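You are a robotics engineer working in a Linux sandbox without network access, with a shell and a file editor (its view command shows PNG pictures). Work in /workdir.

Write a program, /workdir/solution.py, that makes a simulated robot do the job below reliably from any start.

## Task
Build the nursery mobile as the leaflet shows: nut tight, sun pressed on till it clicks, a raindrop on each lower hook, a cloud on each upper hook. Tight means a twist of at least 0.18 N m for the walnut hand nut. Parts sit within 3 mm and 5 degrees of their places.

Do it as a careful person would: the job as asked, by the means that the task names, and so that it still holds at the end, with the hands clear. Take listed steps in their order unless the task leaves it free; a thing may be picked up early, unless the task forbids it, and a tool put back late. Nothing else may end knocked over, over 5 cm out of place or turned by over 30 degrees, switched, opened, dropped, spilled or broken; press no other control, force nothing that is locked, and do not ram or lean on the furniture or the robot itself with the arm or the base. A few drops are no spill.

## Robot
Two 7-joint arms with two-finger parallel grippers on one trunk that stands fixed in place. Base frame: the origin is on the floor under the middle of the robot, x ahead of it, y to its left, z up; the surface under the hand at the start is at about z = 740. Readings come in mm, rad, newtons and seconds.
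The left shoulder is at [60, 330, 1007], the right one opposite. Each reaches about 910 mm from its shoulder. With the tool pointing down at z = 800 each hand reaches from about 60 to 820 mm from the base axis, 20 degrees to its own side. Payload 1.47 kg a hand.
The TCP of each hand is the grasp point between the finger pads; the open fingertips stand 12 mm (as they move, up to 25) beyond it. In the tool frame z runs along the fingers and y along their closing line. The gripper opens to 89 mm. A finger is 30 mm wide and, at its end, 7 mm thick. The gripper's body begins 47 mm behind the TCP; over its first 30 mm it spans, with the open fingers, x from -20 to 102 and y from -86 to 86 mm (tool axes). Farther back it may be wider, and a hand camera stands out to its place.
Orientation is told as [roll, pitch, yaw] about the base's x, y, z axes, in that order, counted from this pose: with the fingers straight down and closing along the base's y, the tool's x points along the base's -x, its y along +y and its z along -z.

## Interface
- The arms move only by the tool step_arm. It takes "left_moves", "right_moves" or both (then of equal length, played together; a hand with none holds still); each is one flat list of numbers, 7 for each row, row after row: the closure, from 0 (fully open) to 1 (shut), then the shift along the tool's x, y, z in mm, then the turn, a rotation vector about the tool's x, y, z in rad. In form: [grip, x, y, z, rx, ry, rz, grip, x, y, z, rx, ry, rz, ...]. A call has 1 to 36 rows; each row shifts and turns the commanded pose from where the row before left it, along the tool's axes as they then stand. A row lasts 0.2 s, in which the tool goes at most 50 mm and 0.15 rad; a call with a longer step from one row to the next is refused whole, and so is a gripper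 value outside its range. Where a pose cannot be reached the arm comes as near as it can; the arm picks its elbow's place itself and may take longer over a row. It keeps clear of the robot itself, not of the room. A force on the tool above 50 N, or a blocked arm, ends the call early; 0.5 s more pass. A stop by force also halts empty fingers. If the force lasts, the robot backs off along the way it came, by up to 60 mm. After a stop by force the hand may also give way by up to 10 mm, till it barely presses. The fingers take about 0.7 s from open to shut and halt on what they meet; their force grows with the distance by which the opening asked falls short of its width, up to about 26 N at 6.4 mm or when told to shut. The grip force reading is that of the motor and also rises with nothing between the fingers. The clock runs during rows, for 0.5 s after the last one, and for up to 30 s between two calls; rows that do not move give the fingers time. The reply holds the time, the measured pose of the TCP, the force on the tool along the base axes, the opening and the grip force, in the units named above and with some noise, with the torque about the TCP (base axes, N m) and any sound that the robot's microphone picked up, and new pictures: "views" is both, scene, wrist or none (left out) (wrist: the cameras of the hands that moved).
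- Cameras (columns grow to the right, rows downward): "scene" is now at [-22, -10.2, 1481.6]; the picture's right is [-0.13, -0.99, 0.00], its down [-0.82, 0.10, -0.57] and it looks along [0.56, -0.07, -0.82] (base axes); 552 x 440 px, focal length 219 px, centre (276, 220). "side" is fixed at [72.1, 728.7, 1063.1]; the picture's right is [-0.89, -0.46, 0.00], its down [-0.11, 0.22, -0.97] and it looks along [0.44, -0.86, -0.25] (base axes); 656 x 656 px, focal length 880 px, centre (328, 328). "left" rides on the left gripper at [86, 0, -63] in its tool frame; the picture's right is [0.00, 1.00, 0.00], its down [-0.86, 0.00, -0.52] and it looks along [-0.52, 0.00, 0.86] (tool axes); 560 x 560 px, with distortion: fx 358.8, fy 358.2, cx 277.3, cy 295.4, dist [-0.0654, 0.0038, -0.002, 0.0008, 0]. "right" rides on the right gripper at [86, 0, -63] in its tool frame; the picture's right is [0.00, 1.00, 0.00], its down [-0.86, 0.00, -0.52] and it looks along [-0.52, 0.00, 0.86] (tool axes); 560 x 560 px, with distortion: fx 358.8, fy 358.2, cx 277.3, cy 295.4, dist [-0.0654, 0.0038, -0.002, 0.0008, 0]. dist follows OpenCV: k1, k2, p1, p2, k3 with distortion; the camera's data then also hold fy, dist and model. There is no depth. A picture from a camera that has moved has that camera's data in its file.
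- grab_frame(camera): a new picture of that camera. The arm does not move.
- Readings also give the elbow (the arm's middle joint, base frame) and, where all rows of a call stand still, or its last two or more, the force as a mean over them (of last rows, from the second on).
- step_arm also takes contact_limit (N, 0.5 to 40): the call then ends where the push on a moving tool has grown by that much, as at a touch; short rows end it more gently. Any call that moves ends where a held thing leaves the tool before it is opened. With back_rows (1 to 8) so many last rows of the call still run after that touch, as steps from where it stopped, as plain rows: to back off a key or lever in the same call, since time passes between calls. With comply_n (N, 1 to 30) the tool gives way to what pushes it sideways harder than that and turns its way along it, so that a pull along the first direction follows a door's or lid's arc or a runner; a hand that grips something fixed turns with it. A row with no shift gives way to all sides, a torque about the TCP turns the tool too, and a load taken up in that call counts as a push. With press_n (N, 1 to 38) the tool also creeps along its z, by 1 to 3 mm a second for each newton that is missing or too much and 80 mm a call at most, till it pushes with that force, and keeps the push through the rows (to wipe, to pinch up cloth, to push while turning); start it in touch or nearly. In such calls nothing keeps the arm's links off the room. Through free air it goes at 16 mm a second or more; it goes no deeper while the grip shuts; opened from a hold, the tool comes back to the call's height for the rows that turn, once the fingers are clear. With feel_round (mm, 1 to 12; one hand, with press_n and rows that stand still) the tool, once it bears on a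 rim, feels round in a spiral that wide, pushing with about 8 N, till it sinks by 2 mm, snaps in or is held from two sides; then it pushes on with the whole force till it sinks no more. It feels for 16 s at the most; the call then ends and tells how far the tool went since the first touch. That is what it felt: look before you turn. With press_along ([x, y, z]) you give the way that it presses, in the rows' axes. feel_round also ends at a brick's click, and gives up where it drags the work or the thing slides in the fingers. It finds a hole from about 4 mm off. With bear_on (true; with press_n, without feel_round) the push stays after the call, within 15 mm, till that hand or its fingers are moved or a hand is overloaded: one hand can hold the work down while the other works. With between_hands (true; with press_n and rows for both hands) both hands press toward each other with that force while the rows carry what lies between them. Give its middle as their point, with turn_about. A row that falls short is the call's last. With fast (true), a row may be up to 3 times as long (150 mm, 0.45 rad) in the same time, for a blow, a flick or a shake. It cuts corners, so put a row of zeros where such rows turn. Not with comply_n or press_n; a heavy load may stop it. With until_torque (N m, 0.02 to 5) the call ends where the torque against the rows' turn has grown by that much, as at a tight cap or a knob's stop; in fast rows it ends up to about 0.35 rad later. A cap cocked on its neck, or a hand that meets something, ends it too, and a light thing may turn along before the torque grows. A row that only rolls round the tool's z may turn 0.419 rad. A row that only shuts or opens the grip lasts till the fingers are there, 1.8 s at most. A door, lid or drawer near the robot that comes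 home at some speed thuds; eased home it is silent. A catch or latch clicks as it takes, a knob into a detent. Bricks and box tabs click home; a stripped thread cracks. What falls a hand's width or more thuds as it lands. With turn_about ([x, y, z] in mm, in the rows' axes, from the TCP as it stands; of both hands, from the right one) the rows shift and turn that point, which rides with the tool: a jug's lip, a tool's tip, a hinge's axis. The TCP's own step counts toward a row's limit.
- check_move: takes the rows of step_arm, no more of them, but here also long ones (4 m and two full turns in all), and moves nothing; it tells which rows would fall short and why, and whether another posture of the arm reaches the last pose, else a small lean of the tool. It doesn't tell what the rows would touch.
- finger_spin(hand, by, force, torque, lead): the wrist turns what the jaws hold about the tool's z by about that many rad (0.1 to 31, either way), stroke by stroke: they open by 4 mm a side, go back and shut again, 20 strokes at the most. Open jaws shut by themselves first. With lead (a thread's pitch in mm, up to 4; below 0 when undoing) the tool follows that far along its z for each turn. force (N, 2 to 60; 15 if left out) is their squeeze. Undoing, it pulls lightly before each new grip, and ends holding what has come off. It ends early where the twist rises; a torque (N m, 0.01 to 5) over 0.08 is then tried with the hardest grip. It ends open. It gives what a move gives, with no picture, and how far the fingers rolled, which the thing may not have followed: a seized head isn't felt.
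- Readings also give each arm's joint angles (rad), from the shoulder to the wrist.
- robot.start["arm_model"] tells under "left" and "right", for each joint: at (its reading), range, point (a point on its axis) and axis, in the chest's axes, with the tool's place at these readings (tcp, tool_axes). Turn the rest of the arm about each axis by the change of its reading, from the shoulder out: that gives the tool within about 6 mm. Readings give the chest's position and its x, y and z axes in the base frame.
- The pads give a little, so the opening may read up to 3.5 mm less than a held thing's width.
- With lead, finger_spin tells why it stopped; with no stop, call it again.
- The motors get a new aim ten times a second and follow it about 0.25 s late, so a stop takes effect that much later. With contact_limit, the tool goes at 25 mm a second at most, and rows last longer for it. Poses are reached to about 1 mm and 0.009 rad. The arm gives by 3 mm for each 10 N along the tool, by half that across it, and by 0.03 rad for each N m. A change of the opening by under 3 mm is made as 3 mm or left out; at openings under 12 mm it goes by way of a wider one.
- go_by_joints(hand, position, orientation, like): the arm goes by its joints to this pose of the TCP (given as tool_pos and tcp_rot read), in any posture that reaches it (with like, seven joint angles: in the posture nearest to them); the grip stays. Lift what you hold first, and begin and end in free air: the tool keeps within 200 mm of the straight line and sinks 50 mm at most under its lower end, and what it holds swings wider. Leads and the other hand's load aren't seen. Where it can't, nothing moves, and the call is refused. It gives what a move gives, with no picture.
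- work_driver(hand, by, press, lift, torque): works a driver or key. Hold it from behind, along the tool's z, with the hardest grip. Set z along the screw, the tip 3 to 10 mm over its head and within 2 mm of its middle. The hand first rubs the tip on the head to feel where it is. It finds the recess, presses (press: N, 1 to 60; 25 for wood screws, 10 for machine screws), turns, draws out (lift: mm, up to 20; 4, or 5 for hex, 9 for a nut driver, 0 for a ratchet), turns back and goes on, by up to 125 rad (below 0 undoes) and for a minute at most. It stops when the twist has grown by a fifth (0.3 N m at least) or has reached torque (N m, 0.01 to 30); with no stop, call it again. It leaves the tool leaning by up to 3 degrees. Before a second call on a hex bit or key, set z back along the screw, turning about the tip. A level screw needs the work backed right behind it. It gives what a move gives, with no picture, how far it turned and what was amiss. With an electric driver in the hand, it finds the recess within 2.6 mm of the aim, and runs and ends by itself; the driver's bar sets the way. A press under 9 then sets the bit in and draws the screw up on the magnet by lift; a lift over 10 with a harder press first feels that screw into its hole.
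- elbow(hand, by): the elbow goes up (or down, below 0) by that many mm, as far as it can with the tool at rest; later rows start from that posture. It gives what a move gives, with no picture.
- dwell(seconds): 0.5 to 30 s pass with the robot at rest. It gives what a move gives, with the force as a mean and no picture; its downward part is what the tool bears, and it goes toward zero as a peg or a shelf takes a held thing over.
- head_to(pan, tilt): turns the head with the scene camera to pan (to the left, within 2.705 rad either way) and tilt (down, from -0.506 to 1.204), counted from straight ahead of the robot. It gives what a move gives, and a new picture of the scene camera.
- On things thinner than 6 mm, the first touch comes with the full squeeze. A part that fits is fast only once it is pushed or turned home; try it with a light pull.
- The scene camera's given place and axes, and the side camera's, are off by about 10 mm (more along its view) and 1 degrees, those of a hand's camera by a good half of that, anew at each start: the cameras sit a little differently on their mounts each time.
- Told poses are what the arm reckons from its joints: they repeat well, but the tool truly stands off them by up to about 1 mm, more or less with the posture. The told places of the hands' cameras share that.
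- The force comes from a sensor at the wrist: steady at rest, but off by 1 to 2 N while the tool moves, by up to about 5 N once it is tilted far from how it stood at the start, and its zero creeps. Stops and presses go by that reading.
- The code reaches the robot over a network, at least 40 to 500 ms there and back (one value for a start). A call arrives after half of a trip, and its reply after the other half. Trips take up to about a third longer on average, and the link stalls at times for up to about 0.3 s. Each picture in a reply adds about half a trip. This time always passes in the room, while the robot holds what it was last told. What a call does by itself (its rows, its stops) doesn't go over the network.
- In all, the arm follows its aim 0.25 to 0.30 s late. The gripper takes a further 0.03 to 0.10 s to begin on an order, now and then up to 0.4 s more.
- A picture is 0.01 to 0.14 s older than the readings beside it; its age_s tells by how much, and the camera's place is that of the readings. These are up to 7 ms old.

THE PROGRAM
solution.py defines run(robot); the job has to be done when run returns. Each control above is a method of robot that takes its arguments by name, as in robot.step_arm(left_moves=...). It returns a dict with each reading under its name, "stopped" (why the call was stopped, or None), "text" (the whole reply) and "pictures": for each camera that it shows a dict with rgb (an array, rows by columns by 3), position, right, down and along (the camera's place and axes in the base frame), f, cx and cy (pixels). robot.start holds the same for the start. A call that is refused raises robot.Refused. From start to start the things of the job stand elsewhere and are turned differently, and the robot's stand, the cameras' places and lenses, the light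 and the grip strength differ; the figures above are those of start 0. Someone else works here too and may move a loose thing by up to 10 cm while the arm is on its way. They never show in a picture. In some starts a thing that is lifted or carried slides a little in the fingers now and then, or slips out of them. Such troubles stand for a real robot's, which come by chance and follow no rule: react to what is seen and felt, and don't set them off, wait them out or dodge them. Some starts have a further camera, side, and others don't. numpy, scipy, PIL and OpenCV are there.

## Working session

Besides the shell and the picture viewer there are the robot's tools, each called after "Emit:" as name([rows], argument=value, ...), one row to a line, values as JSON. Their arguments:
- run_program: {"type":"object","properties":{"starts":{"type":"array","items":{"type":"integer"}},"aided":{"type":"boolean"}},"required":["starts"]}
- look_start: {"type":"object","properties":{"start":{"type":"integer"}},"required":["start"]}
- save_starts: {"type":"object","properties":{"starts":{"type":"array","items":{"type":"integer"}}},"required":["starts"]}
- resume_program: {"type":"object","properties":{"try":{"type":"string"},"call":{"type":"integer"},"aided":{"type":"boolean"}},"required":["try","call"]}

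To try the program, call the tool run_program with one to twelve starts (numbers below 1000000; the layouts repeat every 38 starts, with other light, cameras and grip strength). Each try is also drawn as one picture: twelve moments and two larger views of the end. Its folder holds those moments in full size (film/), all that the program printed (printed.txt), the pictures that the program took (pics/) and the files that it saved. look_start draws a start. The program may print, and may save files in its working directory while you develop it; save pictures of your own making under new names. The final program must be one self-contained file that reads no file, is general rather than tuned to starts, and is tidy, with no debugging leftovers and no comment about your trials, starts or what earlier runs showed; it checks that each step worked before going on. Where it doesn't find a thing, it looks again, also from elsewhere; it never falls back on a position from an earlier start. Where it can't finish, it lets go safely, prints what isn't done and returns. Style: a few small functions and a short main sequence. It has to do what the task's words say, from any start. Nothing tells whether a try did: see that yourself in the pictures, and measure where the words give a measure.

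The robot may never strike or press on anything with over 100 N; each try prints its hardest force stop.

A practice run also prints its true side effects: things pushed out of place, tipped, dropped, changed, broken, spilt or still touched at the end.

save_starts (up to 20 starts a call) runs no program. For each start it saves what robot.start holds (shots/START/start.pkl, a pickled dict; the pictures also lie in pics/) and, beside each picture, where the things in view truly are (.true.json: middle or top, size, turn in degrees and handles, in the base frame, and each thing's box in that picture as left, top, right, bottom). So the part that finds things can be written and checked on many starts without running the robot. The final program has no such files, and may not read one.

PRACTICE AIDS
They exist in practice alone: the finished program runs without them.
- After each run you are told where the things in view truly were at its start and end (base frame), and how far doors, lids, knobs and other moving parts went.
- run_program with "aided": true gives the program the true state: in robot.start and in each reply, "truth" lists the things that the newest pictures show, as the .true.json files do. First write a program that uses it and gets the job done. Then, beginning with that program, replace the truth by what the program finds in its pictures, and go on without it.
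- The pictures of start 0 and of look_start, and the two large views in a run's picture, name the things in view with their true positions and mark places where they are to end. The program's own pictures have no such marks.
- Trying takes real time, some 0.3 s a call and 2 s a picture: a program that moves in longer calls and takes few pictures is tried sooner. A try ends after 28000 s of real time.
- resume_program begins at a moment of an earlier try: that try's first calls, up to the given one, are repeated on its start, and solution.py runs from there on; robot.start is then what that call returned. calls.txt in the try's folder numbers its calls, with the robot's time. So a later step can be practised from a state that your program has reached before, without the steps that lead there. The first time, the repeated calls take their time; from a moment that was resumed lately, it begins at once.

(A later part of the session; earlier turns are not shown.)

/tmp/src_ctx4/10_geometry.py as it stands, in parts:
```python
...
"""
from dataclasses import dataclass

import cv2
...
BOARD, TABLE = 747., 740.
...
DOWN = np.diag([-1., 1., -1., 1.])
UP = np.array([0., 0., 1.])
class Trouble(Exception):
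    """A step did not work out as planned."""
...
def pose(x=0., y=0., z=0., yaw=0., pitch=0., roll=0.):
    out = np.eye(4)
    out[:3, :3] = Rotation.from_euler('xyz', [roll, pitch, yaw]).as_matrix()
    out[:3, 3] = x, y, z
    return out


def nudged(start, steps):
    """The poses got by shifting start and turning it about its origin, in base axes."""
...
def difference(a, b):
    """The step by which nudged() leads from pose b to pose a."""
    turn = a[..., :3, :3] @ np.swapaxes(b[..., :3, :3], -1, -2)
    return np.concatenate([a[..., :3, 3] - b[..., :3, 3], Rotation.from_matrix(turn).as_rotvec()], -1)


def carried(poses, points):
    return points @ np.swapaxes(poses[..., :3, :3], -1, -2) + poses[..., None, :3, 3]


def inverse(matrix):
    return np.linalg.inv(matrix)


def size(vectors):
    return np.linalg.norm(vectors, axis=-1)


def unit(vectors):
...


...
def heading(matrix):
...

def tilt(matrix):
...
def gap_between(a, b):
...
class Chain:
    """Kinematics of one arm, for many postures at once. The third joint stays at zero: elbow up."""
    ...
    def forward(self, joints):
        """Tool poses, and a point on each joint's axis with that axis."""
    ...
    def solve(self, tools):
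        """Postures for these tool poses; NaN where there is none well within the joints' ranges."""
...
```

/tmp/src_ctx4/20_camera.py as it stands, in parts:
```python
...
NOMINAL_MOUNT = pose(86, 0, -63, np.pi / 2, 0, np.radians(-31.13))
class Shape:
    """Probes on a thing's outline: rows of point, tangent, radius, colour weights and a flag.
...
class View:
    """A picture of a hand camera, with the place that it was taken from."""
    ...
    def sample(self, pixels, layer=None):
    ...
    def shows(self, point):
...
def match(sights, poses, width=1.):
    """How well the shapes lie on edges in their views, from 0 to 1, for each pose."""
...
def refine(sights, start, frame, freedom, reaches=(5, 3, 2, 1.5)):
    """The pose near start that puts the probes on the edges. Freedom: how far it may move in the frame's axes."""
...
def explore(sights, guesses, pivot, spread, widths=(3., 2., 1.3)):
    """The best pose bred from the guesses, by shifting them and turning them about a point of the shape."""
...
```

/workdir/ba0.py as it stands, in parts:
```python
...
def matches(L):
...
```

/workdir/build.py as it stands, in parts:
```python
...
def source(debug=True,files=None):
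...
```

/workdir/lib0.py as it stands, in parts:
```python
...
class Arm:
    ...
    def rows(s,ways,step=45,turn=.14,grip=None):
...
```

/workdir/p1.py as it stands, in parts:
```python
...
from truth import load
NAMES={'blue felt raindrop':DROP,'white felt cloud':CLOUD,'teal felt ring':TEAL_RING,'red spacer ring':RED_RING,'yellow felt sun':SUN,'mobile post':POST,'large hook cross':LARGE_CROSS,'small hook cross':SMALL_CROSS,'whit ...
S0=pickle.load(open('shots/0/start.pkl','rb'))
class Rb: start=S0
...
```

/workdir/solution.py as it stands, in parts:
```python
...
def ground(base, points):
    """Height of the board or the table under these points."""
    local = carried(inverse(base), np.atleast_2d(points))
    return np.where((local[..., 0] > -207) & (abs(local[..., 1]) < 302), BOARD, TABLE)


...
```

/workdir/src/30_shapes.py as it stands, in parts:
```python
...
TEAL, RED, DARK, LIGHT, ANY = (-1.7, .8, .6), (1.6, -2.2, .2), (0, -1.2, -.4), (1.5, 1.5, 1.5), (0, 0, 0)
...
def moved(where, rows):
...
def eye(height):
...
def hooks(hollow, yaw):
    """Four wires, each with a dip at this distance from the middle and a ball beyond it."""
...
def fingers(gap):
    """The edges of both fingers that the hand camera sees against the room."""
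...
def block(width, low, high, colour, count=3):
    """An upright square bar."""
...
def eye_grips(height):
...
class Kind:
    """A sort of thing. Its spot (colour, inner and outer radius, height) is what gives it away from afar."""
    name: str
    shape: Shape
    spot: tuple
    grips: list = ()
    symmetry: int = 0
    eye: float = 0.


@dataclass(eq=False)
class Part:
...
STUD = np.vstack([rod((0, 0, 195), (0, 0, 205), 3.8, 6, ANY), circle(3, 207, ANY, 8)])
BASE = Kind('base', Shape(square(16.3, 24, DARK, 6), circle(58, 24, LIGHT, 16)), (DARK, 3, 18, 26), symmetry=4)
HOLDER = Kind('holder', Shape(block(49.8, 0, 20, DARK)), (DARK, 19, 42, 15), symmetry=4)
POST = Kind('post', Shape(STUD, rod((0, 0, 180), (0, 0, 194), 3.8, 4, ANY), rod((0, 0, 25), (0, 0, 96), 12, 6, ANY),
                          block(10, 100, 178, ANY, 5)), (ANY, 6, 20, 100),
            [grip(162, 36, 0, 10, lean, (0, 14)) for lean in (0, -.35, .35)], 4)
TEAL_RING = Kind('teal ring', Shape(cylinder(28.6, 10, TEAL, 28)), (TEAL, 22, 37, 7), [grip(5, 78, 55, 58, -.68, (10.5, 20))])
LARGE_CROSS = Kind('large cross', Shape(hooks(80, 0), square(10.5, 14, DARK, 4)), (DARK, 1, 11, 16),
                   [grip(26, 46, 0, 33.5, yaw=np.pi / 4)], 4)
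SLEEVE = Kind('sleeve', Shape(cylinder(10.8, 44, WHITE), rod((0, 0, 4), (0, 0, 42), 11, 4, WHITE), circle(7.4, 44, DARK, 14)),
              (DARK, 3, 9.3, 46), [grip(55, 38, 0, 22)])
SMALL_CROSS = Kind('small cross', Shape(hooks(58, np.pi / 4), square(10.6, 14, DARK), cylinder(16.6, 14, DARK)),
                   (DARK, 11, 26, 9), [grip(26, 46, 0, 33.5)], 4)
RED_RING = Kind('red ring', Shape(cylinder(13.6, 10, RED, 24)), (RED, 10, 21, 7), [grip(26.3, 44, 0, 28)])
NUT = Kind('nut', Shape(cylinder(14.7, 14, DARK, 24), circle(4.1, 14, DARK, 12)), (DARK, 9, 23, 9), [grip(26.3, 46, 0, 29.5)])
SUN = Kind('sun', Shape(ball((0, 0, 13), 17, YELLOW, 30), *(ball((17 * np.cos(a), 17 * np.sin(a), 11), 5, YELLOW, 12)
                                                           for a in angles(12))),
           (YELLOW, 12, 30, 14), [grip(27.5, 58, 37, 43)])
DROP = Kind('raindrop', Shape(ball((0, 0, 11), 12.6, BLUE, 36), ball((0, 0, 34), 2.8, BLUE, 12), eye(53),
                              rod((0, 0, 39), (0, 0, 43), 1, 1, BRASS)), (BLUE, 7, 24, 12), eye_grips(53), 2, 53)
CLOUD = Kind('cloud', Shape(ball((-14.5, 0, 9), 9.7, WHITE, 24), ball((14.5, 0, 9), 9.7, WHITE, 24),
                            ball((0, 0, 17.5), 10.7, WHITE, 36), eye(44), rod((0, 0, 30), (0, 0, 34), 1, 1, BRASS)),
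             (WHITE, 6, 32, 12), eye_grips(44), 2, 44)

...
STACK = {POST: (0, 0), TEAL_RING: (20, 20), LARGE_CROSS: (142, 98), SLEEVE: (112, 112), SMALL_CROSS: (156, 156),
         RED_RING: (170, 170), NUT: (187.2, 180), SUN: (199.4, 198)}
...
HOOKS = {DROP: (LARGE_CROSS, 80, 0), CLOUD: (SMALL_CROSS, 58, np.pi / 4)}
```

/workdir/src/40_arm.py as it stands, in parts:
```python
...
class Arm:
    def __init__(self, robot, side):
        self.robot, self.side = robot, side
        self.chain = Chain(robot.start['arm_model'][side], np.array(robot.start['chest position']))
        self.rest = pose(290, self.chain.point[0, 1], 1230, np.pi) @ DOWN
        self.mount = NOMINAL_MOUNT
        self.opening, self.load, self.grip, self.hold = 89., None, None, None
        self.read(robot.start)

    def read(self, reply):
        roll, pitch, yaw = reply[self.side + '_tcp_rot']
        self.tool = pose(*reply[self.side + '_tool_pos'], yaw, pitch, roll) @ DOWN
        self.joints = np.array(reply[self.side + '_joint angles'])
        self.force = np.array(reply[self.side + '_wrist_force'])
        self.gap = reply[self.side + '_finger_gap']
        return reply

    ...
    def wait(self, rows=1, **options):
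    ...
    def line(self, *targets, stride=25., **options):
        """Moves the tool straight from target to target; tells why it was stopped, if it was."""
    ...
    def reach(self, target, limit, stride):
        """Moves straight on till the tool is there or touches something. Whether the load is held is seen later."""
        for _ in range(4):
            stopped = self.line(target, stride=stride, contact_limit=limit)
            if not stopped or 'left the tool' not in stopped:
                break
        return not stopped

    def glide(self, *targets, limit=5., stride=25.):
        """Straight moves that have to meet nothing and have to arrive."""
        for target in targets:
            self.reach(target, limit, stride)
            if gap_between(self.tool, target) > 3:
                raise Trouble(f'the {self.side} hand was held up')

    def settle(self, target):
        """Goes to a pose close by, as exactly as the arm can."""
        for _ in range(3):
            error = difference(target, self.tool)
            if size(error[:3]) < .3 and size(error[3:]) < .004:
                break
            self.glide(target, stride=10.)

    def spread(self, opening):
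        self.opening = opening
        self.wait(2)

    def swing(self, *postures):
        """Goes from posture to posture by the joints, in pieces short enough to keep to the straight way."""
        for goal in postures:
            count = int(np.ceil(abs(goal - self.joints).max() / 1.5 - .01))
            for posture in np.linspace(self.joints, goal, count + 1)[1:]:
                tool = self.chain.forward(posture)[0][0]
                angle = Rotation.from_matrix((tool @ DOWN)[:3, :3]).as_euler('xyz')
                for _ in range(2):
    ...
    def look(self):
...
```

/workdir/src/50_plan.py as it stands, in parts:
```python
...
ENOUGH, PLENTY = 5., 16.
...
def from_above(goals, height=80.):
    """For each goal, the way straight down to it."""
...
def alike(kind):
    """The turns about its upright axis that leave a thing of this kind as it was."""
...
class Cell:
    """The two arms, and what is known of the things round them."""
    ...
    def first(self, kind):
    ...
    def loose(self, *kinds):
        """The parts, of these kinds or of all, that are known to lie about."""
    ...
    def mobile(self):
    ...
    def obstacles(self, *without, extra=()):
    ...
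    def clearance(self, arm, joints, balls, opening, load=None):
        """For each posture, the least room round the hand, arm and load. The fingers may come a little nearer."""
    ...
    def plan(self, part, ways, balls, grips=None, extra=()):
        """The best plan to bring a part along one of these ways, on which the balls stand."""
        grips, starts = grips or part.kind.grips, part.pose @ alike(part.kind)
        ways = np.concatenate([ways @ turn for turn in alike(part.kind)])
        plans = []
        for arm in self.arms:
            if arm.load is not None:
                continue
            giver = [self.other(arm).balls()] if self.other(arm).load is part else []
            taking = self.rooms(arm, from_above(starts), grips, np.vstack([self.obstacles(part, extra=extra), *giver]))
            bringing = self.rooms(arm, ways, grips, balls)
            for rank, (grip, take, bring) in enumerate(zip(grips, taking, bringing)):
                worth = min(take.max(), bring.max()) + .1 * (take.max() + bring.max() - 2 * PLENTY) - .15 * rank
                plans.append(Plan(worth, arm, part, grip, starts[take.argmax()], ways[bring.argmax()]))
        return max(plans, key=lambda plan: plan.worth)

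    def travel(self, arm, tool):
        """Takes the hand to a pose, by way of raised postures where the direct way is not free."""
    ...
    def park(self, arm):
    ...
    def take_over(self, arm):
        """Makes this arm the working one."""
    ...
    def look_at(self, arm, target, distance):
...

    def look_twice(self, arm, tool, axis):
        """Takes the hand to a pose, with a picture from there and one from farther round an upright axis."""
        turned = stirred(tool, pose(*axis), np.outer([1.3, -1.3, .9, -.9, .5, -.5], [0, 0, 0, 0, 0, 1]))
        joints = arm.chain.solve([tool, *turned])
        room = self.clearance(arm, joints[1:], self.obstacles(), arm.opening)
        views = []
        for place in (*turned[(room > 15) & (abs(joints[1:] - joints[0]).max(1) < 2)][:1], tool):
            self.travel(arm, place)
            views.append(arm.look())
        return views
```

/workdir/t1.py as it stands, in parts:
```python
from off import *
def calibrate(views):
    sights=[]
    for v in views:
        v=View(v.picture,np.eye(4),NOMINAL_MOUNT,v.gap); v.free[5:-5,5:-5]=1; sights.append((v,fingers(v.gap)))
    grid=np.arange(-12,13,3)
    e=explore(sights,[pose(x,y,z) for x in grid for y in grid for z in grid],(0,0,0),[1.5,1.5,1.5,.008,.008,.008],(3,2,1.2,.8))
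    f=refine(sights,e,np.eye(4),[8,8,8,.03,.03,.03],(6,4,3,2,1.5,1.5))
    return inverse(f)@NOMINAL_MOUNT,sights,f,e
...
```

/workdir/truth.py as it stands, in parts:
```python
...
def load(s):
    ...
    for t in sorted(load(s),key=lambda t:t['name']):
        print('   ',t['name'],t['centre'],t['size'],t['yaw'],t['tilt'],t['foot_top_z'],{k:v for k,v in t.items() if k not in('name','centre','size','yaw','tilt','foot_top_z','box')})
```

```bash
cd /workdir && python - <<'E'
p='/workdir/src/40_arm.py'; s=open(p).read()
s=s.replace("""        self.opening, self.load, self.grip, self.hold = 89., None, None, None
""","""        self.opening, self.trail = 89., []
        self.load = self.grip = self.hold = self.origin = None
""")
a=s.index('    def glide(self'); b=s.index('    def spread')
s=s[:a]+'''    def glide(self, *targets, limit=5., stride=25.):
        """Straight moves into a narrow place, which have to meet nothing. The way back is kept."""
        for target in targets:
            self.trail.append(self.tool)
            self.reach(target, limit, stride)
            if gap_between(self.tool, target) > 3:
                raise Trouble(f'the {self.side} hand was held up')

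    def withdraw(self):
        while self.trail:
            self.reach(self.trail.pop(), 12., 25.)

    def settle(self, target):
        """Goes to a pose close by, as exactly as the arm can."""
        for _ in range(3):
            error = difference(target, self.tool)
            if size(error[:3]) < .3 and size(error[3:]) < .003:
                break
            self.reach(target, 5., 10.)

'''+s[b:]
s=s.replace('''        self.wait(2)

''','''        self.wait(2)

    def release(self):
        """Opens the fingers and draws them back."""
        self.spread(self.grip.wide)
        self.load, self.trail = None, [self.tool @ pose(z=-75)]
        self.withdraw()

''')
open(p,'w').write(s)

p='/workdir/src/20_camera.py'; s=open(p).read()
s+='''

def fit(sights, guesses, height, spread, freedom):
    """The best pose of a shape and how well it matches; it turns about the point at this height of its axis."""
    rough = explore(sights, guesses, height * UP, spread)
    fine = refine(sights, rough, pose(*carried(rough, height * UP[None])[0]), np.maximum(freedom, 1e-4))
    return fine, match(sights, fine)[0]
'''
open(p,'w').write(s)

p='/workdir/src/30_shapes.py'; s=open(p).read()
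s=s.replace('''    """A sort of thing. Its spot (colour, inner and outer radius, height) is what gives it away from afar."""''','''    """A sort of thing. Its spot (colour, inner and outer radius, height) is what gives it away from afar.

    A thing that can topple has a body: the height and width at which to take it while it lies.
    """''')
s=s.replace("    eye: float = 0.\n","    eye: float = 0.\n    body: tuple = None\n")
s=s.replace("eye_grips(53), 2, 53)","eye_grips(53), 2, 53, (9, 25))").replace("eye_grips(44), 2, 44)","eye_grips(44), 2, 44, (5, 48))")
s=s.replace("[grip(55, 38, 0, 22)])","[grip(55, 38, 0, 22)], body=(9, 22))")
open(p,'w').write(s)
E
cat > src/35_find.py <<'E'


# ---------------------------------------------------------------- finding things in pictures

GRID, FOUND = 2., .4


def grid(frame, xs, ys):
    x, y = np.meshgrid(np.arange(*xs, GRID), np.arange(*ys, GRID))
    return carried(frame, np.stack([x, y, 0 * x], -1)) * [1, 1, 0]


def ground(frame, points):
    """Height of the board or the table under these points."""
    local = carried(inverse(frame), np.atleast_2d(points))
    return np.where((local[..., 0] > -207) & (abs(local[..., 1]) < 302), BOARD, TABLE)


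def spot(part):
    return carried(part.pose, part.kind.spot[3] * UP[None])[0]


def patches(views, kind, area):
    """Places in the area (a grid of points) that stand out to all sides as this kind's spot would, best first."""
    colour, inner, outer, height = kind.spot
    points, responses = area + (BOARD - 2 + height) * UP, []
    around = np.column_stack([np.cos(angles(12)), np.sin(angles(12))]) / GRID
    for view in views:
        pixels = view.pixels(points)
        shade = cv2.GaussianBlur(np.log(view.sample(pixels)) @ np.float32(colour), (0, 0), 1)
        inside, outside = ([np.roll(shade, np.rint(way * radius).astype(int), (0, 1)) for way in around]
                           for radius in (inner, outer))
        hidden = (view.sample(pixels, view.free) == 0) | (unit(view.eye - points)[..., 2] < .6)
        responses.append(np.ma.masked_array(np.sort(np.subtract(inside, outside), 0)[1:5].mean(0), hidden))
    response = cv2.GaussianBlur(np.ma.median(np.ma.stack(responses), 0).filled(0).astype(np.float32), (0, 0), 1.5)
    peaks = (response == cv2.dilate(response, np.ones((13, 13)))) & (response > .08)
    return points[peaks][np.argsort(-response[peaks])]


def best_sights(views, kind, point):
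    showing = [view for view in views if view.shows(point)]
    showing.sort(key=lambda view: size(view.eye - point) / max(unit(view.eye - point)[2], .1))
    return [(view, kind.shape) for view in showing[:3]]


def locate(views, kind, point, frame):
    """The pose of a thing of this kind whose spot is near the point, and how well it matches."""
    sights, height = best_sights(views, kind, point), kind.spot[3]
    if not sights:
        return None, 0.
    floor = pose(point[0], point[1], ground(frame, point)[0])
    yaws = angles(8 * kind.symmetry)[:8] if kind.symmetry else [0.]
    upright = [floor @ pose(x, y, yaw=yaw) for x in (-4, 0, 4) for y in (-4, 0, 4) for yaw in yaws]
    turn = .05 * bool(kind.symmetry)
    results = [fit(sights, upright, height, [2, 2, 0, 0, 0, turn], [6, 6, .4, 0, 0, turn * 4])]
    if abs(abs(carried(inverse(frame), point[None])[0, 1]) - 310) < 35:
        results.append(fit(sights, upright, height, [2, 2, 3, .2, .2, turn], [6, 6, 4, .2, .2, turn * 4]))
    if kind.body:
        lying = [floor @ pose(z=11.5, yaw=yaw) @ pose(pitch=1.7) @ pose(z=-kind.body[0] - 3, yaw=roll)
                 for yaw in angles(32) for roll in (np.pi / 2 + angles(8)[:4 if kind is DROP else 1])]
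        results.append(fit(sights, lying, kind.body[0], [2.5, 2.5, .5, .1, .1, .1], [6, 6, 1.5, .2, .2, .2]))
    return max(results, key=lambda result: result[1] + .04 * (result is results[0]))


def refit(part, views):
    """The pose of a part that is believed to be near its place and at its height, and how well it matches."""
    turn = .04 * bool(part.kind.symmetry)
    sights = [(view, part.kind.shape) for view in views]
    return fit(sights, part.pose, part.kind.spot[3], [2.5, 2.5, 0, 0, 0, turn], [4, 4, .3, 0, 0, turn * 3])
E
cat > src/60_look.py <<'E'


# ---------------------------------------------------------------- looking round

def calibrate(arm):
    """Finds how the hand's camera really sits, from the outlines of its own fingers. Gives a view of the board."""
    side, sights = np.sign(arm.rest[1, 3]), []
    arm.swing(arm.chain.solve(pose(440, 20 + 60 * side, 1070, -side * np.pi / 2, .45) @ DOWN)[0])
    for opening in (22., 45., 67., 89.):
        arm.spread(opening)
        view = View(arm.look().picture, np.eye(4), NOMINAL_MOUNT, arm.gap)
        view.free[5:-5, 5:-5] = 1
        sights.append((view, fingers(arm.gap)))
    guesses = [pose(x, y, z) for x in range(-15, 16, 3) for y in range(-12, 13, 3) for z in range(-18, 19, 3)]
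    rough = explore(sights, guesses, np.zeros(3), [1.5, 1.5, 1.5, .008, .008, .008], (3, 2, 1.2, .8))
    fine = refine(sights, rough, np.eye(4), [8, 8, 8, .03, .03, .03], (6, 4, 3, 2, 1.5, 1.5))
    note('calibrate', arm.side, match(sights, fine), difference(fine, np.eye(4)))  #DBG
    if match(sights, fine)[0] < .5:
        raise Trouble(f'the {arm.side} camera does not show the fingers clearly')
    arm.mount = inverse(fine) @ NOMINAL_MOUNT
    view = View(view.picture, arm.tool, arm.mount, arm.gap)
    arm.swing(arm.chain.solve(arm.rest)[0])
    return view


def find_base(cell):
    """Brings both arms to rest, with their cameras calibrated, and finds the mobile's base."""
    for arm in cell.arms:
        arm.line(pose(z=max(0, 1100 - arm.tool[2, 3])) @ arm.tool, stride=40.)
    for arm in cell.arms:
        arm.swing(arm.chain.solve(arm.rest)[0])
    views = [calibrate(arm) for arm in cell.arms]
    found = [locate(views, BASE, point, pose(*point))
             for point in patches(views, BASE, grid(np.eye(4), (300, 720), (-200, 260)))[:8]]
    where, quality = max(found, key=lambda result: result[1], default=(None, 0))
    note('base', where is not None and where[:3, 3], [result[1] for result in found])  #DBG
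    if quality < FOUND:
        raise Trouble('the base is not to be seen')
    cell.frame = cell.base.pose = pose(*where[:2, 3], BOARD, (heading(where) + np.pi / 4) % (np.pi / 2) - np.pi / 4)


def vacant(cell, point):
    """Whether a part could be at this place: it is neither another known thing nor part of the surroundings."""
    x, y, _ = carried(inverse(cell.frame), point[None])[0]
    taken = [size(spot(part)[:2] - point[:2]) < part.kind.spot[1] + 13
             for part in (*cell.loose(), cell.base, cell.holder) if part.pose is not None]
    return not (any(taken) or x < -220 or (x > 165 and abs(y) < 225) or (x > 75 and y < -315))


def identify(cell, views):
    """Gives a pose to each thing that has none, as far as the views show it. The plainest kinds come first."""
    area = grid(cell.frame, (-250, 250), (-450, 350))
    for kind in (TEAL_RING, RED_RING, SUN, DROP, HOLDER, SMALL_CROSS, SLEEVE, CLOUD, NUT, LARGE_CROSS):
        lost = [part for part in (cell.holder, *cell.parts) if part.kind is kind and part.pose is None]
        points = [point for point in patches(views, kind, area) if vacant(cell, point)] if lost else []
        found = [locate(views, kind, point, cell.frame) for point in points[:len(lost) + 6]]
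        note('identify', kind.name, [result[1] for result in found]) if lost else None  #DBG
        for where, quality in sorted(found, key=lambda result: -result[1]):
            if lost and quality > FOUND and vacant(cell, spot(Part(kind, where))):
                lost.pop().pose = where
    post = cell.first(POST)
    if post.pose is None and cell.holder.pose is not None:
        post.pose = cell.holder.pose @ pose(z=2)


def survey(cell):
    """Looks over the work place, and again from other places, till it is known where all the parts are."""
    left, right = cell.arms
    targets = [(right, 50, -120), (right, 50, -320), (right, -120, -320), (right, -120, -120),
               (left, -120, 60), (left, -100, 230), (left, 80, 230), (left, 50, 40)]
    for shift, distance in ((0, 330), (-45, 290), (45, 290)):
        views = []
        for arm, x, y in targets:
            with suppress(Trouble):
                arm.spread(89.) if arm.opening < 89 else None
                views.append(cell.look_at(arm, (cell.frame @ pose(x + shift, y + shift))[:3, 3], distance))
        record('survey', views=views, frame=cell.frame)  #DBG
        for part in cell.loose():
            sights = best_sights(views, part.kind, spot(part))
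            if sights and refit(part, [view for view, _ in sights])[1] < FOUND:
                note('gone', part.kind.name, part.pose[:3, 3])  #DBG
                part.pose = None
        identify(cell, views)
        compare(cell)  #DBG
        if all(part.pose is not None for part in cell.parts):
            return


def check_hold(arm, view):
    """Sees that the load is still in the hand, and how it sits there."""
    grip, kind = arm.grip, arm.load.kind
    squash = np.diag([1, min(1., arm.gap / grip.width) if grip.tight else 1., 1, 1])
    shape = Shape(moved(inverse(arm.hold) @ squash @ arm.hold, kind.shape.probes))
    sights = [(View(view.picture, np.eye(4), arm.mount, view.gap), shape)]
    height = (inverse(arm.hold) @ pose(z=17))[2, 3]
    turn = .05 * bool(kind.symmetry)
    firm = refine(sights, arm.hold, pose(z=17), [1.5, .3, .6, .003, .01, turn + 1e-4])
    slid, quality = fit(sights, arm.hold, height, [2, 0, 3, 0, .08, turn], [3, .3, 3, .003, .15, turn])
    slipped = quality > match(sights, firm)[0] + .12
    record('hold', view=sights[0][0], kind=kind.name, shape=shape, prior=arm.hold, firm=firm, slid=slid)  #DBG
    note('hold', kind.name, arm.gap, match(sights, arm.hold), 'firm', match(sights, firm), difference(firm, arm.hold), 'slid', quality, difference(slid, arm.hold))  #DBG
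    if max(quality, match(sights, firm)[0]) < .25 or arm.gap < grip.width - 6:
        raise Trouble(f'the {kind.name} is not in the hand')
    arm.hold = slid if slipped else firm


def track(cell, part, views, shape, height, rise):
    """Sees where a part of the mobile is, by a shape in its frame; the rest of the mobile is shifted with it."""
    sights = [(view, shape) for view in views]
    turn = .02 * (part.kind is not POST)
    where, quality = fit(sights, part.pose, height, [2, 2, 0, 0, 0, turn], [4, 4, rise, 0, 0, turn * 3])
    record('track', views=views, kind=part.kind.name, shape=shape, prior=part.pose, fit=where)  #DBG
    note('track', part.kind.name, quality, where[:3, 3], difference(where, part.pose))  #DBG
    if quality < .3:
        raise Trouble(f'the {part.kind.name} is not where it was')
    where[2, 3] = part.pose[2, 3]
    shift = pose(*(where - part.pose)[:3, 3])
    for other in cell.mobile():
        other.pose = shift @ other.pose
    part.pose = where


def confirm(arm, part):
    """Sees that a part that was just let go is where it was meant to be."""
    sights = [(arm.look(), part.kind.shape)]
    turn = .05 * bool(part.kind.symmetry)
    where, quality = fit(sights, part.pose, part.kind.spot[3], [1.5, 1.5, 0, 0, 0, turn], [3, 3, .5, .02, .02, turn * 2])
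    record('confirm', view=sights[0][0], kind=part.kind.name, prior=part.pose, fit=where)  #DBG
    note('confirm', part.kind.name, quality, difference(where, part.pose))  #DBG
    if quality < .25 or gap_between(where, part.pose) > 7:
        part.pose = None
        raise Trouble(f'the {part.kind.name} did not stay in its place')
E
cat > src/70_handle.py <<'E'


# ---------------------------------------------------------------- handling parts

def pick(cell, plan):
    """Takes a part from where it lies, or from the other hand, and lifts it."""
    arm, part, grip, giver = plan.arm, plan.part, plan.grip, cell.other(plan.arm)
    note('pick', part.kind.name, arm.side, part.pose[:3, 3], 'worth', plan.worth, 'grip', list(part.kind.grips).index(grip) if grip in part.kind.grips else 'body')  #DBG
    if plan.worth < 0:
        raise Trouble(f'there is no room to take the {part.kind.name}')
    if giver.load is not part:
        cell.take_over(arm)
    arm.spread(grip.wide)
    part.pose = plan.start
    views = cell.look_twice(arm, part.pose @ grip.tool @ pose(z=-80), spot(part), part.kind in STACK)
    where, quality = refit(part, views)
    record('pick', views=views, kind=part.kind.name, prior=part.pose, fit=where)  #DBG
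    note('  seen', quality, where[:3, 3], difference(where, part.pose), true_error(part, where))  #DBG
    if quality < .33:
        raise Trouble(f'the {part.kind.name} is not where it was')
    part.pose, tool = where, where @ grip.tool
    arm.glide(tool @ pose(z=-35), tool @ pose(z=-6), limit=3.)
    arm.settle(tool)
    offset = difference(inverse(arm.tool) @ tool, np.eye(4)) * [1, 0, 1, 0, 1, 0]
    arm.spread(grip.tight)
    note('  shut', arm.gap, arm.force, offset)  #DBG
    if abs(arm.gap - grip.width + 2) > 4.5:
        arm.spread(grip.wide)
        raise Trouble(f'the fingers missed the {part.kind.name}')
    arm.load, arm.grip, arm.origin = part, grip, part.pose
    arm.hold = nudged(np.eye(4), offset)[0] @ inverse(grip.tool)
    if giver.load is part:
        giver.release()
        cell.park(giver)
    arm.trail = [pose(z=80) @ arm.tool]
    arm.withdraw()


def let_go(arm, where):
    part, part.pose = arm.load, where
    arm.release()
    return part


def feel_in(arm, seat, limit, stride):
    """Lowers the tool to its seat. Where the load is held up, it taps round that place till the load goes on."""
    pattern = [pose(radius * np.cos(turn), radius * np.sin(turn), 0, twist * np.cos(3 * turn))
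               for radius, count, twist in ((0, 1, 0), (1.1, 6, .02), (2.1, 12, .04), (3.2, 18, .02)) for turn in angles(count)]
    aim, level = seat, np.inf
    while True:
        arm.reach(pose(z=-1.5) @ aim, limit, stride)
        short = arm.tool[2, 3] - seat[2, 3]
        note('  tap', (aim - seat)[:2, 3], 'short', short, arm.force)  #DBG
        if short < 4:
            return
        if short < level - 3:
            level, aims = short, [pose(*aim[:3, 3]) @ offset @ pose(*-aim[:3, 3]) @ aim for offset in pattern]
        if not aims:
            raise Trouble(f'the {arm.load.kind.name} does not go in')
        aim = aims.pop(0)
        arm.line(pose(z=2.5) @ arm.tool, pose(z=short + 3) @ aim)


def put_down(cell, arm, goal):
    """Sets the load on the board, or the post back into its holder."""
    seat = goal @ inverse(arm.hold)
    cell.travel(arm, pose(z=80) @ seat)
    arm.glide(pose(z=30) @ seat)
    if arm.load.kind is POST:
        feel_in(arm, seat, 4., 2.)
    else:
        arm.reach(pose(z=-.7) @ seat, 2.5, 2.5)
    return let_go(arm, goal)


def free_places(cell, part):
    """Upright poses for a part on the board, clear of the mobile and of the other things, the freest first."""
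    def extent(thing):
        return (size(thing.kind.shape.balls[:, :2]) + thing.kind.shape.balls[:, 3]).max()

    points = grid(cell.frame, (-180, 125), (-270, 271))[::15, ::15].reshape(-1, 3)
    others = [other for other in (*cell.loose(), cell.holder) if other is not part]
    free = np.min([size(points - spot(other) * [1, 1, 0]) - extent(other) for other in others]
                  + [size(points[:, :2] - cell.base.pose[:2, 3]) - 125], 0) - extent(part)
    worth = np.minimum(free, 40) - .03 * size(points - spot(part) * [1, 1, 0])
    yaws = angles(4 * part.kind.symmetry)[:4] if part.kind.symmetry else [0.]
    return [pose(x, y, BOARD, yaw) for x, y, _ in points[free > 15][np.argsort(-worth[free > 15])] for yaw in yaws]


def move_aside(cell, part, prospect):
    """Moves a part to a free place, if there is one that gives it a better prospect. Tells whether it did."""
    best, start, least = None, part.pose, prospect() + 2
    for goal in free_places(cell, part)[:120]:
        part.pose = goal
        onward, part.pose = prospect(), start
        if onward > least:
            plan = cell.plan(part, from_above(goal), cell.obstacles(part), part.kind.grips + part.kind.spare_grips)
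            if min(onward, plan.worth) > least:
                best, least = plan, min(onward, plan.worth)
                if least > PLENTY - 5:
                    break
    note('aside', part.kind.name, start[:3, 3], least, best and best.way[-1][:3, 3])  #DBG
    if best is None or least < 0:
        return False
    pick(cell, best)
    check_hold(best.arm, best.arm.look())
    confirm(best.arm, put_down(cell, best.arm, best.way[-1]))
    return True


def offer(cell, part):
    """Takes a lying part by its body and holds it upright for the other hand."""
    height, width = part.kind.body
    upward = np.arctan2(part.pose[2, 1], part.pose[2, 0])
    grips = [grip(height, width + 18, width - 3.5, width, side * tilt(part.pose), (0, 14.5), upward + (side < 0) * np.pi)
             for side in (-1, 1)]
    stands = np.array([[pose(x, 0, 1010, yaw)] for x in (300, 360) for yaw in angles(12)])
    plan = cell.plan(part, stands, cell.obstacles(part), grips)
    pick(cell, plan)
    cell.travel(plan.arm, plan.way[-1] @ inverse(plan.arm.hold))
    check_hold(plan.arm, plan.arm.look())
    part.pose = plan.arm.tool @ plan.arm.hold


def fetch(cell, kind, ways, ignored=()):
    """Takes a part of this kind in a grip that suits one of the ways, on which the ignored things don't count."""
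    def planned(part):
        return cell.plan(part, ways, cell.obstacles(part, *ignored))

    parts = cell.loose(kind)
    if not parts:
        raise Trouble(f'no {kind.name} is to be seen')
    lying = [part for part in parts if kind.body and tilt(part.pose) > .7]
    if lying:
        offer(cell, lying[0])
    plan = max(map(planned, lying[:1] or parts), key=lambda plan: plan.worth)
    if plan.worth < ENOUGH and move_aside(cell, plan.part, lambda: planned(plan.part).worth):
        plan = planned(plan.part)
    pick(cell, plan)
    return plan


def recover(cell):
    """Frees both hands, putting back what they hold."""
    for arm in cell.arms:
        arm.withdraw()
    for arm in cell.arms:
        if arm.load is not None:
            cell.take_over(arm)
            goals = np.array([arm.origin, *free_places(cell, arm.load)[:80]])
            room = cell.rooms(arm, from_above(goals), [replace(arm.grip, tool=inverse(arm.hold))], cell.obstacles())[0]
            put_down(cell, arm, goals[np.argmax((room > 0) & (goals[:, 2, 3] < 800))])
E
cat > src/80_steps.py <<'E'


# ---------------------------------------------------------------- the steps of the job

def hook_way(cross, kind, number):
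    """An ornament's poses on its way over a hook's ball and into the dip."""
    _, hollow, bearing = HOOKS[kind]
    return np.array([cross @ pose(yaw=bearing + number * np.pi / 2) @ pose(hollow + out, 0, up - kind.eye, np.pi / 2)
                     for out, up in ((50, 48), (45, 16), (15, 15), (11, 9), (0, -1))])


def make_room(cell):
    """Moves away the parts that could not be reached any more once the crosses are on the post."""
    foot = cell.base.pose @ pose(z=4)
    coming = [Part(kind, foot @ pose(z=height)) for kind, (_, height) in STACK.items()]
    coming += [Part(kind, hook_way(foot @ pose(z=STACK[cross][1]), kind, number)[-1])
               for kind, (cross, _, _) in HOOKS.items() for number in range(4)]

    def prospect(part):
        balls = cell.obstacles(part, extra=coming[:5] if part.kind in STACK else coming)
        starts = from_above(part.pose @ alike(part.kind))
        return max(cell.rooms(arm, starts, part.kind.grips, balls).max() for arm in cell.arms)

    for part in cell.loose(SLEEVE, RED_RING, NUT, SUN, DROP, CLOUD):
        if gap_between(part.pose, foot) < 180 and prospect(part) < 9:
            move_aside(cell, part, lambda: prospect(part))


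def landmark(cell):
    """The part that the next one of the stack goes on, the shape to know it by, and that shape's height."""
    post = cell.first(POST)
    if not post.mounted:
        return cell.base, BASE.shape, 24
    if not cell.first(SLEEVE).mounted:
        return post, Shape(STUD, block(10, 115, 178, ANY, 5)), 200
    return post, Shape(STUD), 200


def stack(cell, kind):
    """Puts a part on the post, or the post into the base."""
    below, shape, height = landmark(cell)
    release, end = (level + 4 * (kind is POST) for level in STACK[kind])
    entry = 20 if kind is POST else 207 - release
    plan = fetch(cell, kind, from_above(below.pose @ pose(z=release), entry + 55), cell.mobile())
    arm, goal = plan.arm, inverse(below.pose) @ plan.way[-1]
    views = cell.look_twice(arm, plan.way[0] @ inverse(arm.hold), below.pose[:3, 3])
    check_hold(arm, views[-1])
    track(cell, below, views, shape, height, 3 if len(views) > 1 else .3)
    seat = below.pose @ goal @ inverse(arm.hold)
    arm.glide(pose(z=entry + 6) @ seat)
    arm.settle(pose(z=entry + 6) @ seat)
    feel_in(arm, seat, *((1.5, 1.) if kind is SUN else (3.5, 2.5)))
    if kind is POST:
        arm.wait(4, press_n=10)
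    part = let_go(arm, below.pose @ goal @ pose(z=end - release if kind is LARGE_CROSS else 0))
    confirm(arm, part)
    part.mounted = True


def steady(cell, arm):
    """Presses the base down with shut fingers, between two arms of the large cross, and keeps it so."""
    press = grip(33, 0, 0, 0, -.66, (0, 24), np.pi)
    ways = np.array([[cell.base.pose @ pose(yaw=np.pi / 4 + turn + aside) @ pose(44)]
                     for aside in (0, .15, -.15) for turn in angles(4)])
    tool = ways[np.argmax(cell.rooms(arm, ways, [press], cell.obstacles(cell.base, cell.first(TEAL_RING))))][0] @ press.tool
    cell.take_over(arm)
    arm.spread(0.)
    cell.travel(arm, tool @ pose(z=-80))
    arm.glide(tool @ pose(z=-12))
    if arm.reach(tool @ pose(z=6), 3., 2.):
        raise Trouble('the base is not under the fingers')
    along = unit(.45 * UP - .55 * arm.tool[2, :3])
    arm.wait(6, press_n=25, bear_on=True, press_along=along.tolist())
    note('steady', arm.side, arm.tool[:3, 3], arm.force)  #DBG


def tighten(cell):
    """Runs the nut down and tightens it, while the other hand keeps the base from turning along."""
    nut = cell.first(NUT)
    left, right = cell.arms
    tools = from_above(nut.pose @ alike(NUT))
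    rooms = [cell.rooms(arm, tools, NUT.grips, cell.obstacles(*cell.mobile()))[0] for arm in cell.arms]
    arm = right if rooms[1].max() > ENOUGH else left
    steady(cell, cell.other(arm))
    arm.spread(NUT.grips[0].wide)
    nut.pose = tools[np.argmax(rooms[arm is right]), -1]
    views = cell.look_twice(arm, nut.pose @ NUT.grips[0].tool @ pose(z=-70), nut.pose[:3, 3])
    track(cell, nut, views, NUT.shape, 9, 3)
    tool = nut.pose @ NUT.grips[0].tool
    arm.glide(tool)
    arm.settle(tool)
    for _ in range(5):
        reply = arm.call('finger_spin', hand=arm.side, by=31, force=15, torque=.25, lead=1.25)
        nut.pose = pose(z=arm.tool[2, 3] - tool[2, 3]) @ tool @ inverse(NUT.grips[0].tool)
        note('spin', arm.tool[:3, 3], reply['text'][:200].split('\n')[0], [line for line in reply['text'].split('\n') if 'roll' in line or 'stopped' in line])  #DBG
        if 'rose to the torque' in reply['text']:
            break
    else:
        raise Trouble('the nut does not get tight')
    arm.grip = NUT.grips[0]
    arm.release()
    cell.park(arm)
    cell.other(arm).withdraw()
    if nut.pose[2, 3] > cell.first(POST).pose[2, 3] + STACK[NUT][1] + 2.5:
        raise Trouble('the nut is stuck before its seat')


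def press_sun(cell):
    """Presses the sun down with shut fingers till it clicks."""
    sun = cell.first(SUN)
    arm = min(cell.arms, key=lambda arm: gap_between(arm.tool, sun.pose))
    top = pose(*sun.pose[:2, 3], sun.pose[2, 3] + 55, heading(arm.tool @ DOWN)) @ DOWN
    cell.travel(arm, pose(z=25) @ top)
    arm.spread(0.)
    arm.trail = [pose(z=60) @ top]
    arm.reach(pose(z=-8) @ top, 2., 2.)
    note('sun top', arm.tool[:3, 3], top[2, 3])  #DBG
    clicked = any(arm.wait(5, press_n=force).get('heard') for force in (18, 24, 32))
    note('pressed', clicked, arm.tool[:3, 3], arm.force)  #DBG
    arm.withdraw()
    if not clicked:
        raise Trouble('the sun did not click')


def hang(cell, kind, number):
    """Threads an ornament's eye over a hook."""
    cross = cell.first(HOOKS[kind][0])
    plan = fetch(cell, kind, hook_way(cross.pose, kind, number)[None])
    arm, way = plan.arm, inverse(cross.pose) @ plan.way
    cell.travel(arm, plan.way[0] @ inverse(arm.hold))
    view = arm.look()
    check_hold(arm, view)
    track(cell, cross, [view], Shape(hooks(*HOOKS[kind][1:])), 11, .3)
    tools = cross.pose @ way @ inverse(arm.hold)
    arm.glide(*tools[:2], limit=3.)
    arm.glide(*tools[2:], limit=2.5, stride=4.)
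    part = let_go(arm, pose(z=-2) @ cross.pose @ way[-1])
    confirm(arm, part)
    part.mounted = True


def hooks_from_left(cell, kind):
    cross = cell.first(HOOKS[kind][0])
    return sorted(range(4), key=lambda number: -hook_way(cross.pose, kind, number)[-1][1, 3])


def attempt(cell, step, *arguments):
    """Does a step. After trouble it frees the hands, looks round and begins the step anew."""
    if begin(cell, step, arguments):  #DBG
        return  #DBG
    for tries_left in reversed(range(4)):
        try:
            return step(cell, *arguments)
        except Trouble as trouble:
            print(f'{step.__name__}: {trouble}')
            recover(cell)
            if not tries_left:
                raise
            if cell.frame is not None:
                survey(cell)


def run(robot):
    robot = watched(robot)  #DBG
    cell = Cell(robot)
    try:
        attempt(cell, find_base)
        attempt(cell, survey)
        for kind in STACK:
            if kind in (POST, LARGE_CROSS):
                attempt(cell, make_room)
            attempt(cell, stack, kind)
            if kind is NUT:
                attempt(cell, tighten)
        attempt(cell, press_sun)
        for kind in HOOKS:
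            for number in hooks_from_left(cell, kind):
                attempt(cell, hang, kind, number)
    except Trouble as trouble:
        missing = [part.kind.name for part in cell.parts if not part.mounted]
        print(f'Not finished, because {trouble}. Not in place: {", ".join(missing) or "nothing"}.')
    for arm in cell.arms:
        with suppress(Trouble):
            cell.park(arm)
    finish(cell)  #DBG
E
python - <<'E'
p='/workdir/src/10_geometry.py'; s=open(p).read()
s=s.replace("from dataclasses import dataclass\n","from contextlib import suppress\nfrom dataclasses import dataclass, field, replace\n"); open(p,'w').write(s)
p='/workdir/src/30_shapes.py'; s=open(p).read()
s=s.replace("    grips: list = ()\n","    grips: list = field(default_factory=list)\n").replace("    body: tuple = None\n","    body: tuple = None\n    spare_grips: list = field(default_factory=list)\n")
s=s.replace("[grip(5, 78, 55, 58, -.68, (10.5, 20))])","[grip(5, 78, 55, 58, -.68, (10.5, 20))],\n                 spare_grips=[grip(23.5, 78, 55, 58)])")
open(p,'w').write(s)
p='/workdir/src/50_plan.py'; s=open(p).read()
s=s.replace("def look_twice(self, arm, tool, axis):","def look_twice(self, arm, tool, axis, twice=True):").replace("(room > 15) & (abs(joints[1:] - joints[0]).max(1) < 2)][:1]","(room > 15) & (abs(joints[1:] - joints[0]).max(1) < 2)][:twice]")
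s=s.replace("""        room = self.clearance(arm, joints[1:], self.obstacles(), arm.opening)""","""        room = self.clearance(arm, joints[1:], np.vstack([self.obstacles(), self.other(arm).balls()]), arm.opening)""")
s=s.replace("""            if arm.load is not None:
                continue
            giver""","""            if arm.load is not None:
                continue
            giver""")
open(p,'w').write(s)
E
cat > dev.py <<'E'
import pickle,time,os,traceback
np.set_printoptions(precision=2,suppress=True,linewidth=250)
RESUME=None      # (run folder, step index)
STOP_AFTER=999
D=dict(calls=0,step=0,rec=0,truth=[],time=0.,robot=None,skip=0)
NAMES={'blue felt raindrop':DROP,'white felt cloud':CLOUD,'teal felt ring':TEAL_RING,'red spacer ring':RED_RING,'yellow felt sun':SUN,'mobile post':POST,'large hook cross':LARGE_CROSS,'small hook cross':SMALL_CROSS,'white spacer sleeve':SLEEVE,'walnut hand nut':NUT}
HALF={DROP:32,CLOUD:27.5,TEAL_RING:5,RED_RING:5,SUN:15,POST:103.5,LARGE_CROSS:9,SMALL_CROSS:9,SLEEVE:22,NUT:7}
def fmt(x):
    if isinstance(x,(float,np.floating)): return '%.2f'%x
    if isinstance(x,np.ndarray) and x.shape==(6,): return str(np.r_[x[:3],np.degrees(x[3:])].round(1)).replace('  ',' ')
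    if isinstance(x,np.ndarray) and x.shape==(1,): return '%.2f'%x[0]
    if isinstance(x,np.ndarray): return str(x.round(1)).replace('  ',' ')
    if isinstance(x,list): return '['+' '.join(fmt(y) for y in x)+']'
    return str(x)
def note(*a):
    with open('notes.txt','a') as f: f.write('%d %.0fs '%(D['calls'],D['time'])+' '.join(fmt(x) for x in a)+'\n')
def pack(x):
    if isinstance(x,View):
        pic={k:v for k,v in x.picture.items() if k!='rgb'}; pic['png']=cv2.imencode('.png',x.picture['rgb'])[1]
        return dict(view=1,pic=pic,tool=x.tool,mount=inverse(x.tool)@x.camera,gap=x.gap)
    if isinstance(x,Shape): return x.probes
    if isinstance(x,list): return [pack(y) for y in x]
    return x
def record(tag,**k):
    D['rec']+=1
    pickle.dump(dict({a:pack(b) for a,b in k.items()},truth=D['truth'],calls=D['calls']),open('rec_%03d_%s.pkl'%(D['calls'],tag),'wb'))
def true_error(part,where):
    T=[t for t in D['truth'] if NAMES.get(t['name']) is part.kind]
    if not T: return ''
    c=carried(where,HALF[part.kind]*UP[None])[0]; t=min(T,key=lambda t:size(c-t['centre'])); per=360/max(part.kind.symmetry,1)
    return 'TRUE e%s yaw %.0f tilt %.0f/%s'%(fmt(c-t['centre']),(np.degrees(heading(where))-t['yaw']+per/2)%per-per/2 if part.kind.symmetry else 0,np.degrees(tilt(where)),t['tilt'])
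def compare(cell):
    for p in cell.parts:
        if not p.mounted: note('  ',p.kind.name,'LOST' if p.pose is None else (fmt(p.pose[:3,3]),true_error(p,p.pose)))
class Watched:
    def __init__(s,robot):
        s.robot,s.Refused=robot,robot.Refused; s.start=dict(robot.start); s.see(s.start)
        if RESUME:
            old=pickle.load(open('/workdir/runs/%s/state_%02d.pkl'%RESUME,'rb')); s.start={**old['start'],**s.start}; D['old']=old; D['calls']=old['calls']
        D['start']={k:s.start[k] for k in('arm_model','chest position')}
    def see(s,r):
        D['time']=r.get('time',0); new=r.get('truth') or []
        D['truth']=new+[t for t in D['truth'] if not any(n['name']==t['name'] and (size(np.subtract(n['centre'],t['centre']))<12 or NAMES.get(n['name']) not in(DROP,CLOUD)) for n in new)]
    def __getattr__(s,name):
        def call(**k):
            D['calls']+=1
            r=getattr(s.robot,name)(**k); s.see(r)
            if r.get('stopped') and 'as much as was asked' not in r['stopped']: note('STOP',name,r['stopped'][:110])
            if r.get('heard'): note('HEARD',r['heard'])
            return r
        return call
def watched(robot): return Watched(robot)
def things(cell): return [cell.base,cell.holder,*cell.parts]
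def begin(cell,step,arguments):
    D['step']+=1
    if RESUME and D['step']==1:
        old=D['old']; cell.frame=old['frame']
        for p,(w,m) in zip(things(cell),old['parts']): p.pose,p.mounted=w,m
        for a,(m,o) in zip(cell.arms,old['arms']): a.mount,a.opening=m,o
    if RESUME and D['step']<RESUME[1]: return True
    if D['step']>STOP_AFTER: return True
    pickle.dump(dict(calls=D['calls'],start=D['start'],frame=cell.frame,parts=[(p.pose,p.mounted) for p in things(cell)],arms=[(a.mount,a.opening) for a in cell.arms]),open('state_%02d.pkl'%D['step'],'wb'))
    note('=== STEP',D['step'],step.__name__,*[getattr(a,'name',a) for a in arguments])
def finish(cell): note('=== END')
E
cat > fake.py <<'E'
import build,sys,pickle,time,os,traceback
exec(build.source()+open('dev.py').read())
from truth import load
S0=pickle.load(open('shots/0/start.pkl','rb'))
VERB=os.environ.get('V')
OUT=[]
def note(*a):
    OUT.append(' '.join(fmt(x) for x in a))
    if VERB: print(OUT[-1])
def record(*a,**k): pass
class Fake:
    Refused=KeyError
    def __init__(s):
        s.start=S0; s.ch={a:Chain(S0['arm_model'][a],np.array(S0['chest position'])) for a in('left','right')}
        s.q={a:np.array(S0[a+'_joint angles']) for a in s.ch}; s.T={a:s.ch[a].forward(s.q[a])[0][0] for a in s.ch}; s.g={a:89 for a in s.ch}; s.n=0
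    def reply(s,stopped=None):
        r=dict(stopped=stopped,text='rose to the torque',heard='snap' if s.press else None,time=0); s.n+=1; s.press=False
        for a in s.ch:
            r[a+'_tool_pos']=s.T[a][:3,3]; r[a+'_tcp_rot']=Rotation.from_matrix((s.T[a]@DOWN)[:3,:3]).as_euler('xyz'); r[a+'_joint angles']=s.q[a]; r[a+'_wrist_force']=[0,0,0]
            r[a+'_finger_gap']=s.g[a]
        return r
    press=False
    def go_by_joints(s,hand,position,orientation,like):
        s.q[hand]=np.array(like); s.T[hand]=s.ch[hand].forward(s.q[hand])[0][0]; return s.reply()
    def finger_spin(s,hand,**k): s.T[hand]=pose(z=-7)@s.T[hand]; return s.reply()
    def step_arm(s,**k):
        a='left' if 'left_moves' in k else 'right'; rows=np.reshape(k[a+'_moves'],(-1,7)); s.press='press_n' in k
        for r in rows: s.T[a]=s.T[a]@nudged(np.eye(4),r[1:])[0]
        s.g[a]=89*(1-rows[-1,0])
        if s.g[a]==0 and s.width: s.g[a]=s.width
        q=s.ch[a].solve(s.T[a])[0]
        if np.isnan(q).any(): note('UNREACHABLE',a,s.T[a][:3,3])
        else: s.q[a]=q
        return s.reply('as much as was asked' if k.get('contact_limit')==3. and s.g[a]<1 else None)
    width=0
def setup(cell,s):
    T=load(s)
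    b=np.array([t for t in T if t['name']=='mobile post'][0]['centre'][:2])-[118,107]
    cell.frame=cell.base.pose=pose(*b,747,-.024); cell.holder.pose=pose(*(b+[118,107]),747,-.024)
    for t in T:
        k=NAMES[t['name']]; p=next(p for p in cell.parts if p.kind is k and p.pose is None)
        p.pose=pose(*t['centre'][:2],t['foot_top_z'][0],np.radians(t['yaw']))
        if k is SMALL_CROSS: p.pose[2,3]=747
        if t['tilt']>45:
            p.pose=pose(*t['centre'][:2],751.5 if k is CLOUD else 752.7,-.02)@pose(roll=np.radians(t['tilt']))@pose(y=0,z=-10,yaw=np.pi/2 if 92<t['tilt']<97 else 0); p.pose[1,3]+=19
        elif t['tilt']>3: p.pose[2,3]=747
    for a in cell.arms: a.swing(a.chain.solve(a.rest)[0])
def find_base(cell): setup(cell,START)
def survey(cell): pass
def check_hold(*a): pass
def track(*a): pass
def confirm(*a): pass
def refit(part,views): return part.pose,1.
Arm.look=lambda s:None
def begin(cell,step,arguments): note('===',step.__name__,*[getattr(a,'name',a) for a in arguments])
def watched(r): return r
_pick=pick
def pick(cell,plan):
    R.width=plan.grip.width; _pick(cell,plan); R.width=0
def attempt(cell,step,*a):
    begin(cell,step,a)
    try: step(cell,*a)
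    except Trouble as e:
        note('TROUBLE',step.__name__,*[getattr(x,'name',x) for x in a],e)
        if step is not hang: raise
        for arm in cell.arms: arm.load=None; arm.trail=[]; arm.swing(arm.chain.solve(arm.rest)[0])
for START in (range(int(sys.argv[1]),int(sys.argv[2])) if len(sys.argv)>2 else [int(sys.argv[1])]):
    OUT.clear(); R=Fake(); t0=time.time()
    try: run(R)
    except Exception: traceback.print_exc()
    W=[float(o.split('worth ')[1].split()[0]) for o in OUT if o.startswith('pick')]
    print(START,'calls',R.n,'picks',len(W),'low',sorted(W)[:4],'%.0fs'%(time.time()-t0),[o for o in OUT if 'TROUBLE' in o or 'UNREACH' in o],flush=True)
E
V=1 python fake.py 0 | grep -v "seen\|shut\|tap"
```

```text
=== find_base
=== survey
=== make_room
aside sleeve [340. 24. 747.] 15.97 [277.9 -93.7 747. ]
pick sleeve right [340. 24. 747.] worth 15.97 grip 0
aside nut [ 405. -108. 747.] 15.73 [ 275.7 -183.6 747. ]
pick nut left [ 405. -108. 747.] worth 15.73 grip 0
aside sun [ 587. -121. 747.] 4.39 None
aside cloud [ 478. -104. 747.] 15.57 [ 273.6 -273.6 747. ]
pick cloud left [ 478. -104. 747.] worth 15.57 grip 1
=== stack post
pick post left [578. 99. 749.] worth 15.76 grip 0
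TROUBLE stack post no free way for the left arm
Not finished, because no free way for the left arm. Not in place: post, teal ring, large cross, sleeve, small cross, red ring, nut, sun, raindrop, cloud, raindrop, cloud, raindrop, cloud, raindrop, cloud.
=== END
0 calls 45 picks 4 low [15.57, 15.73, 15.76, 15.97] 5s ['TROUBLE stack post no free way for the left arm']
```

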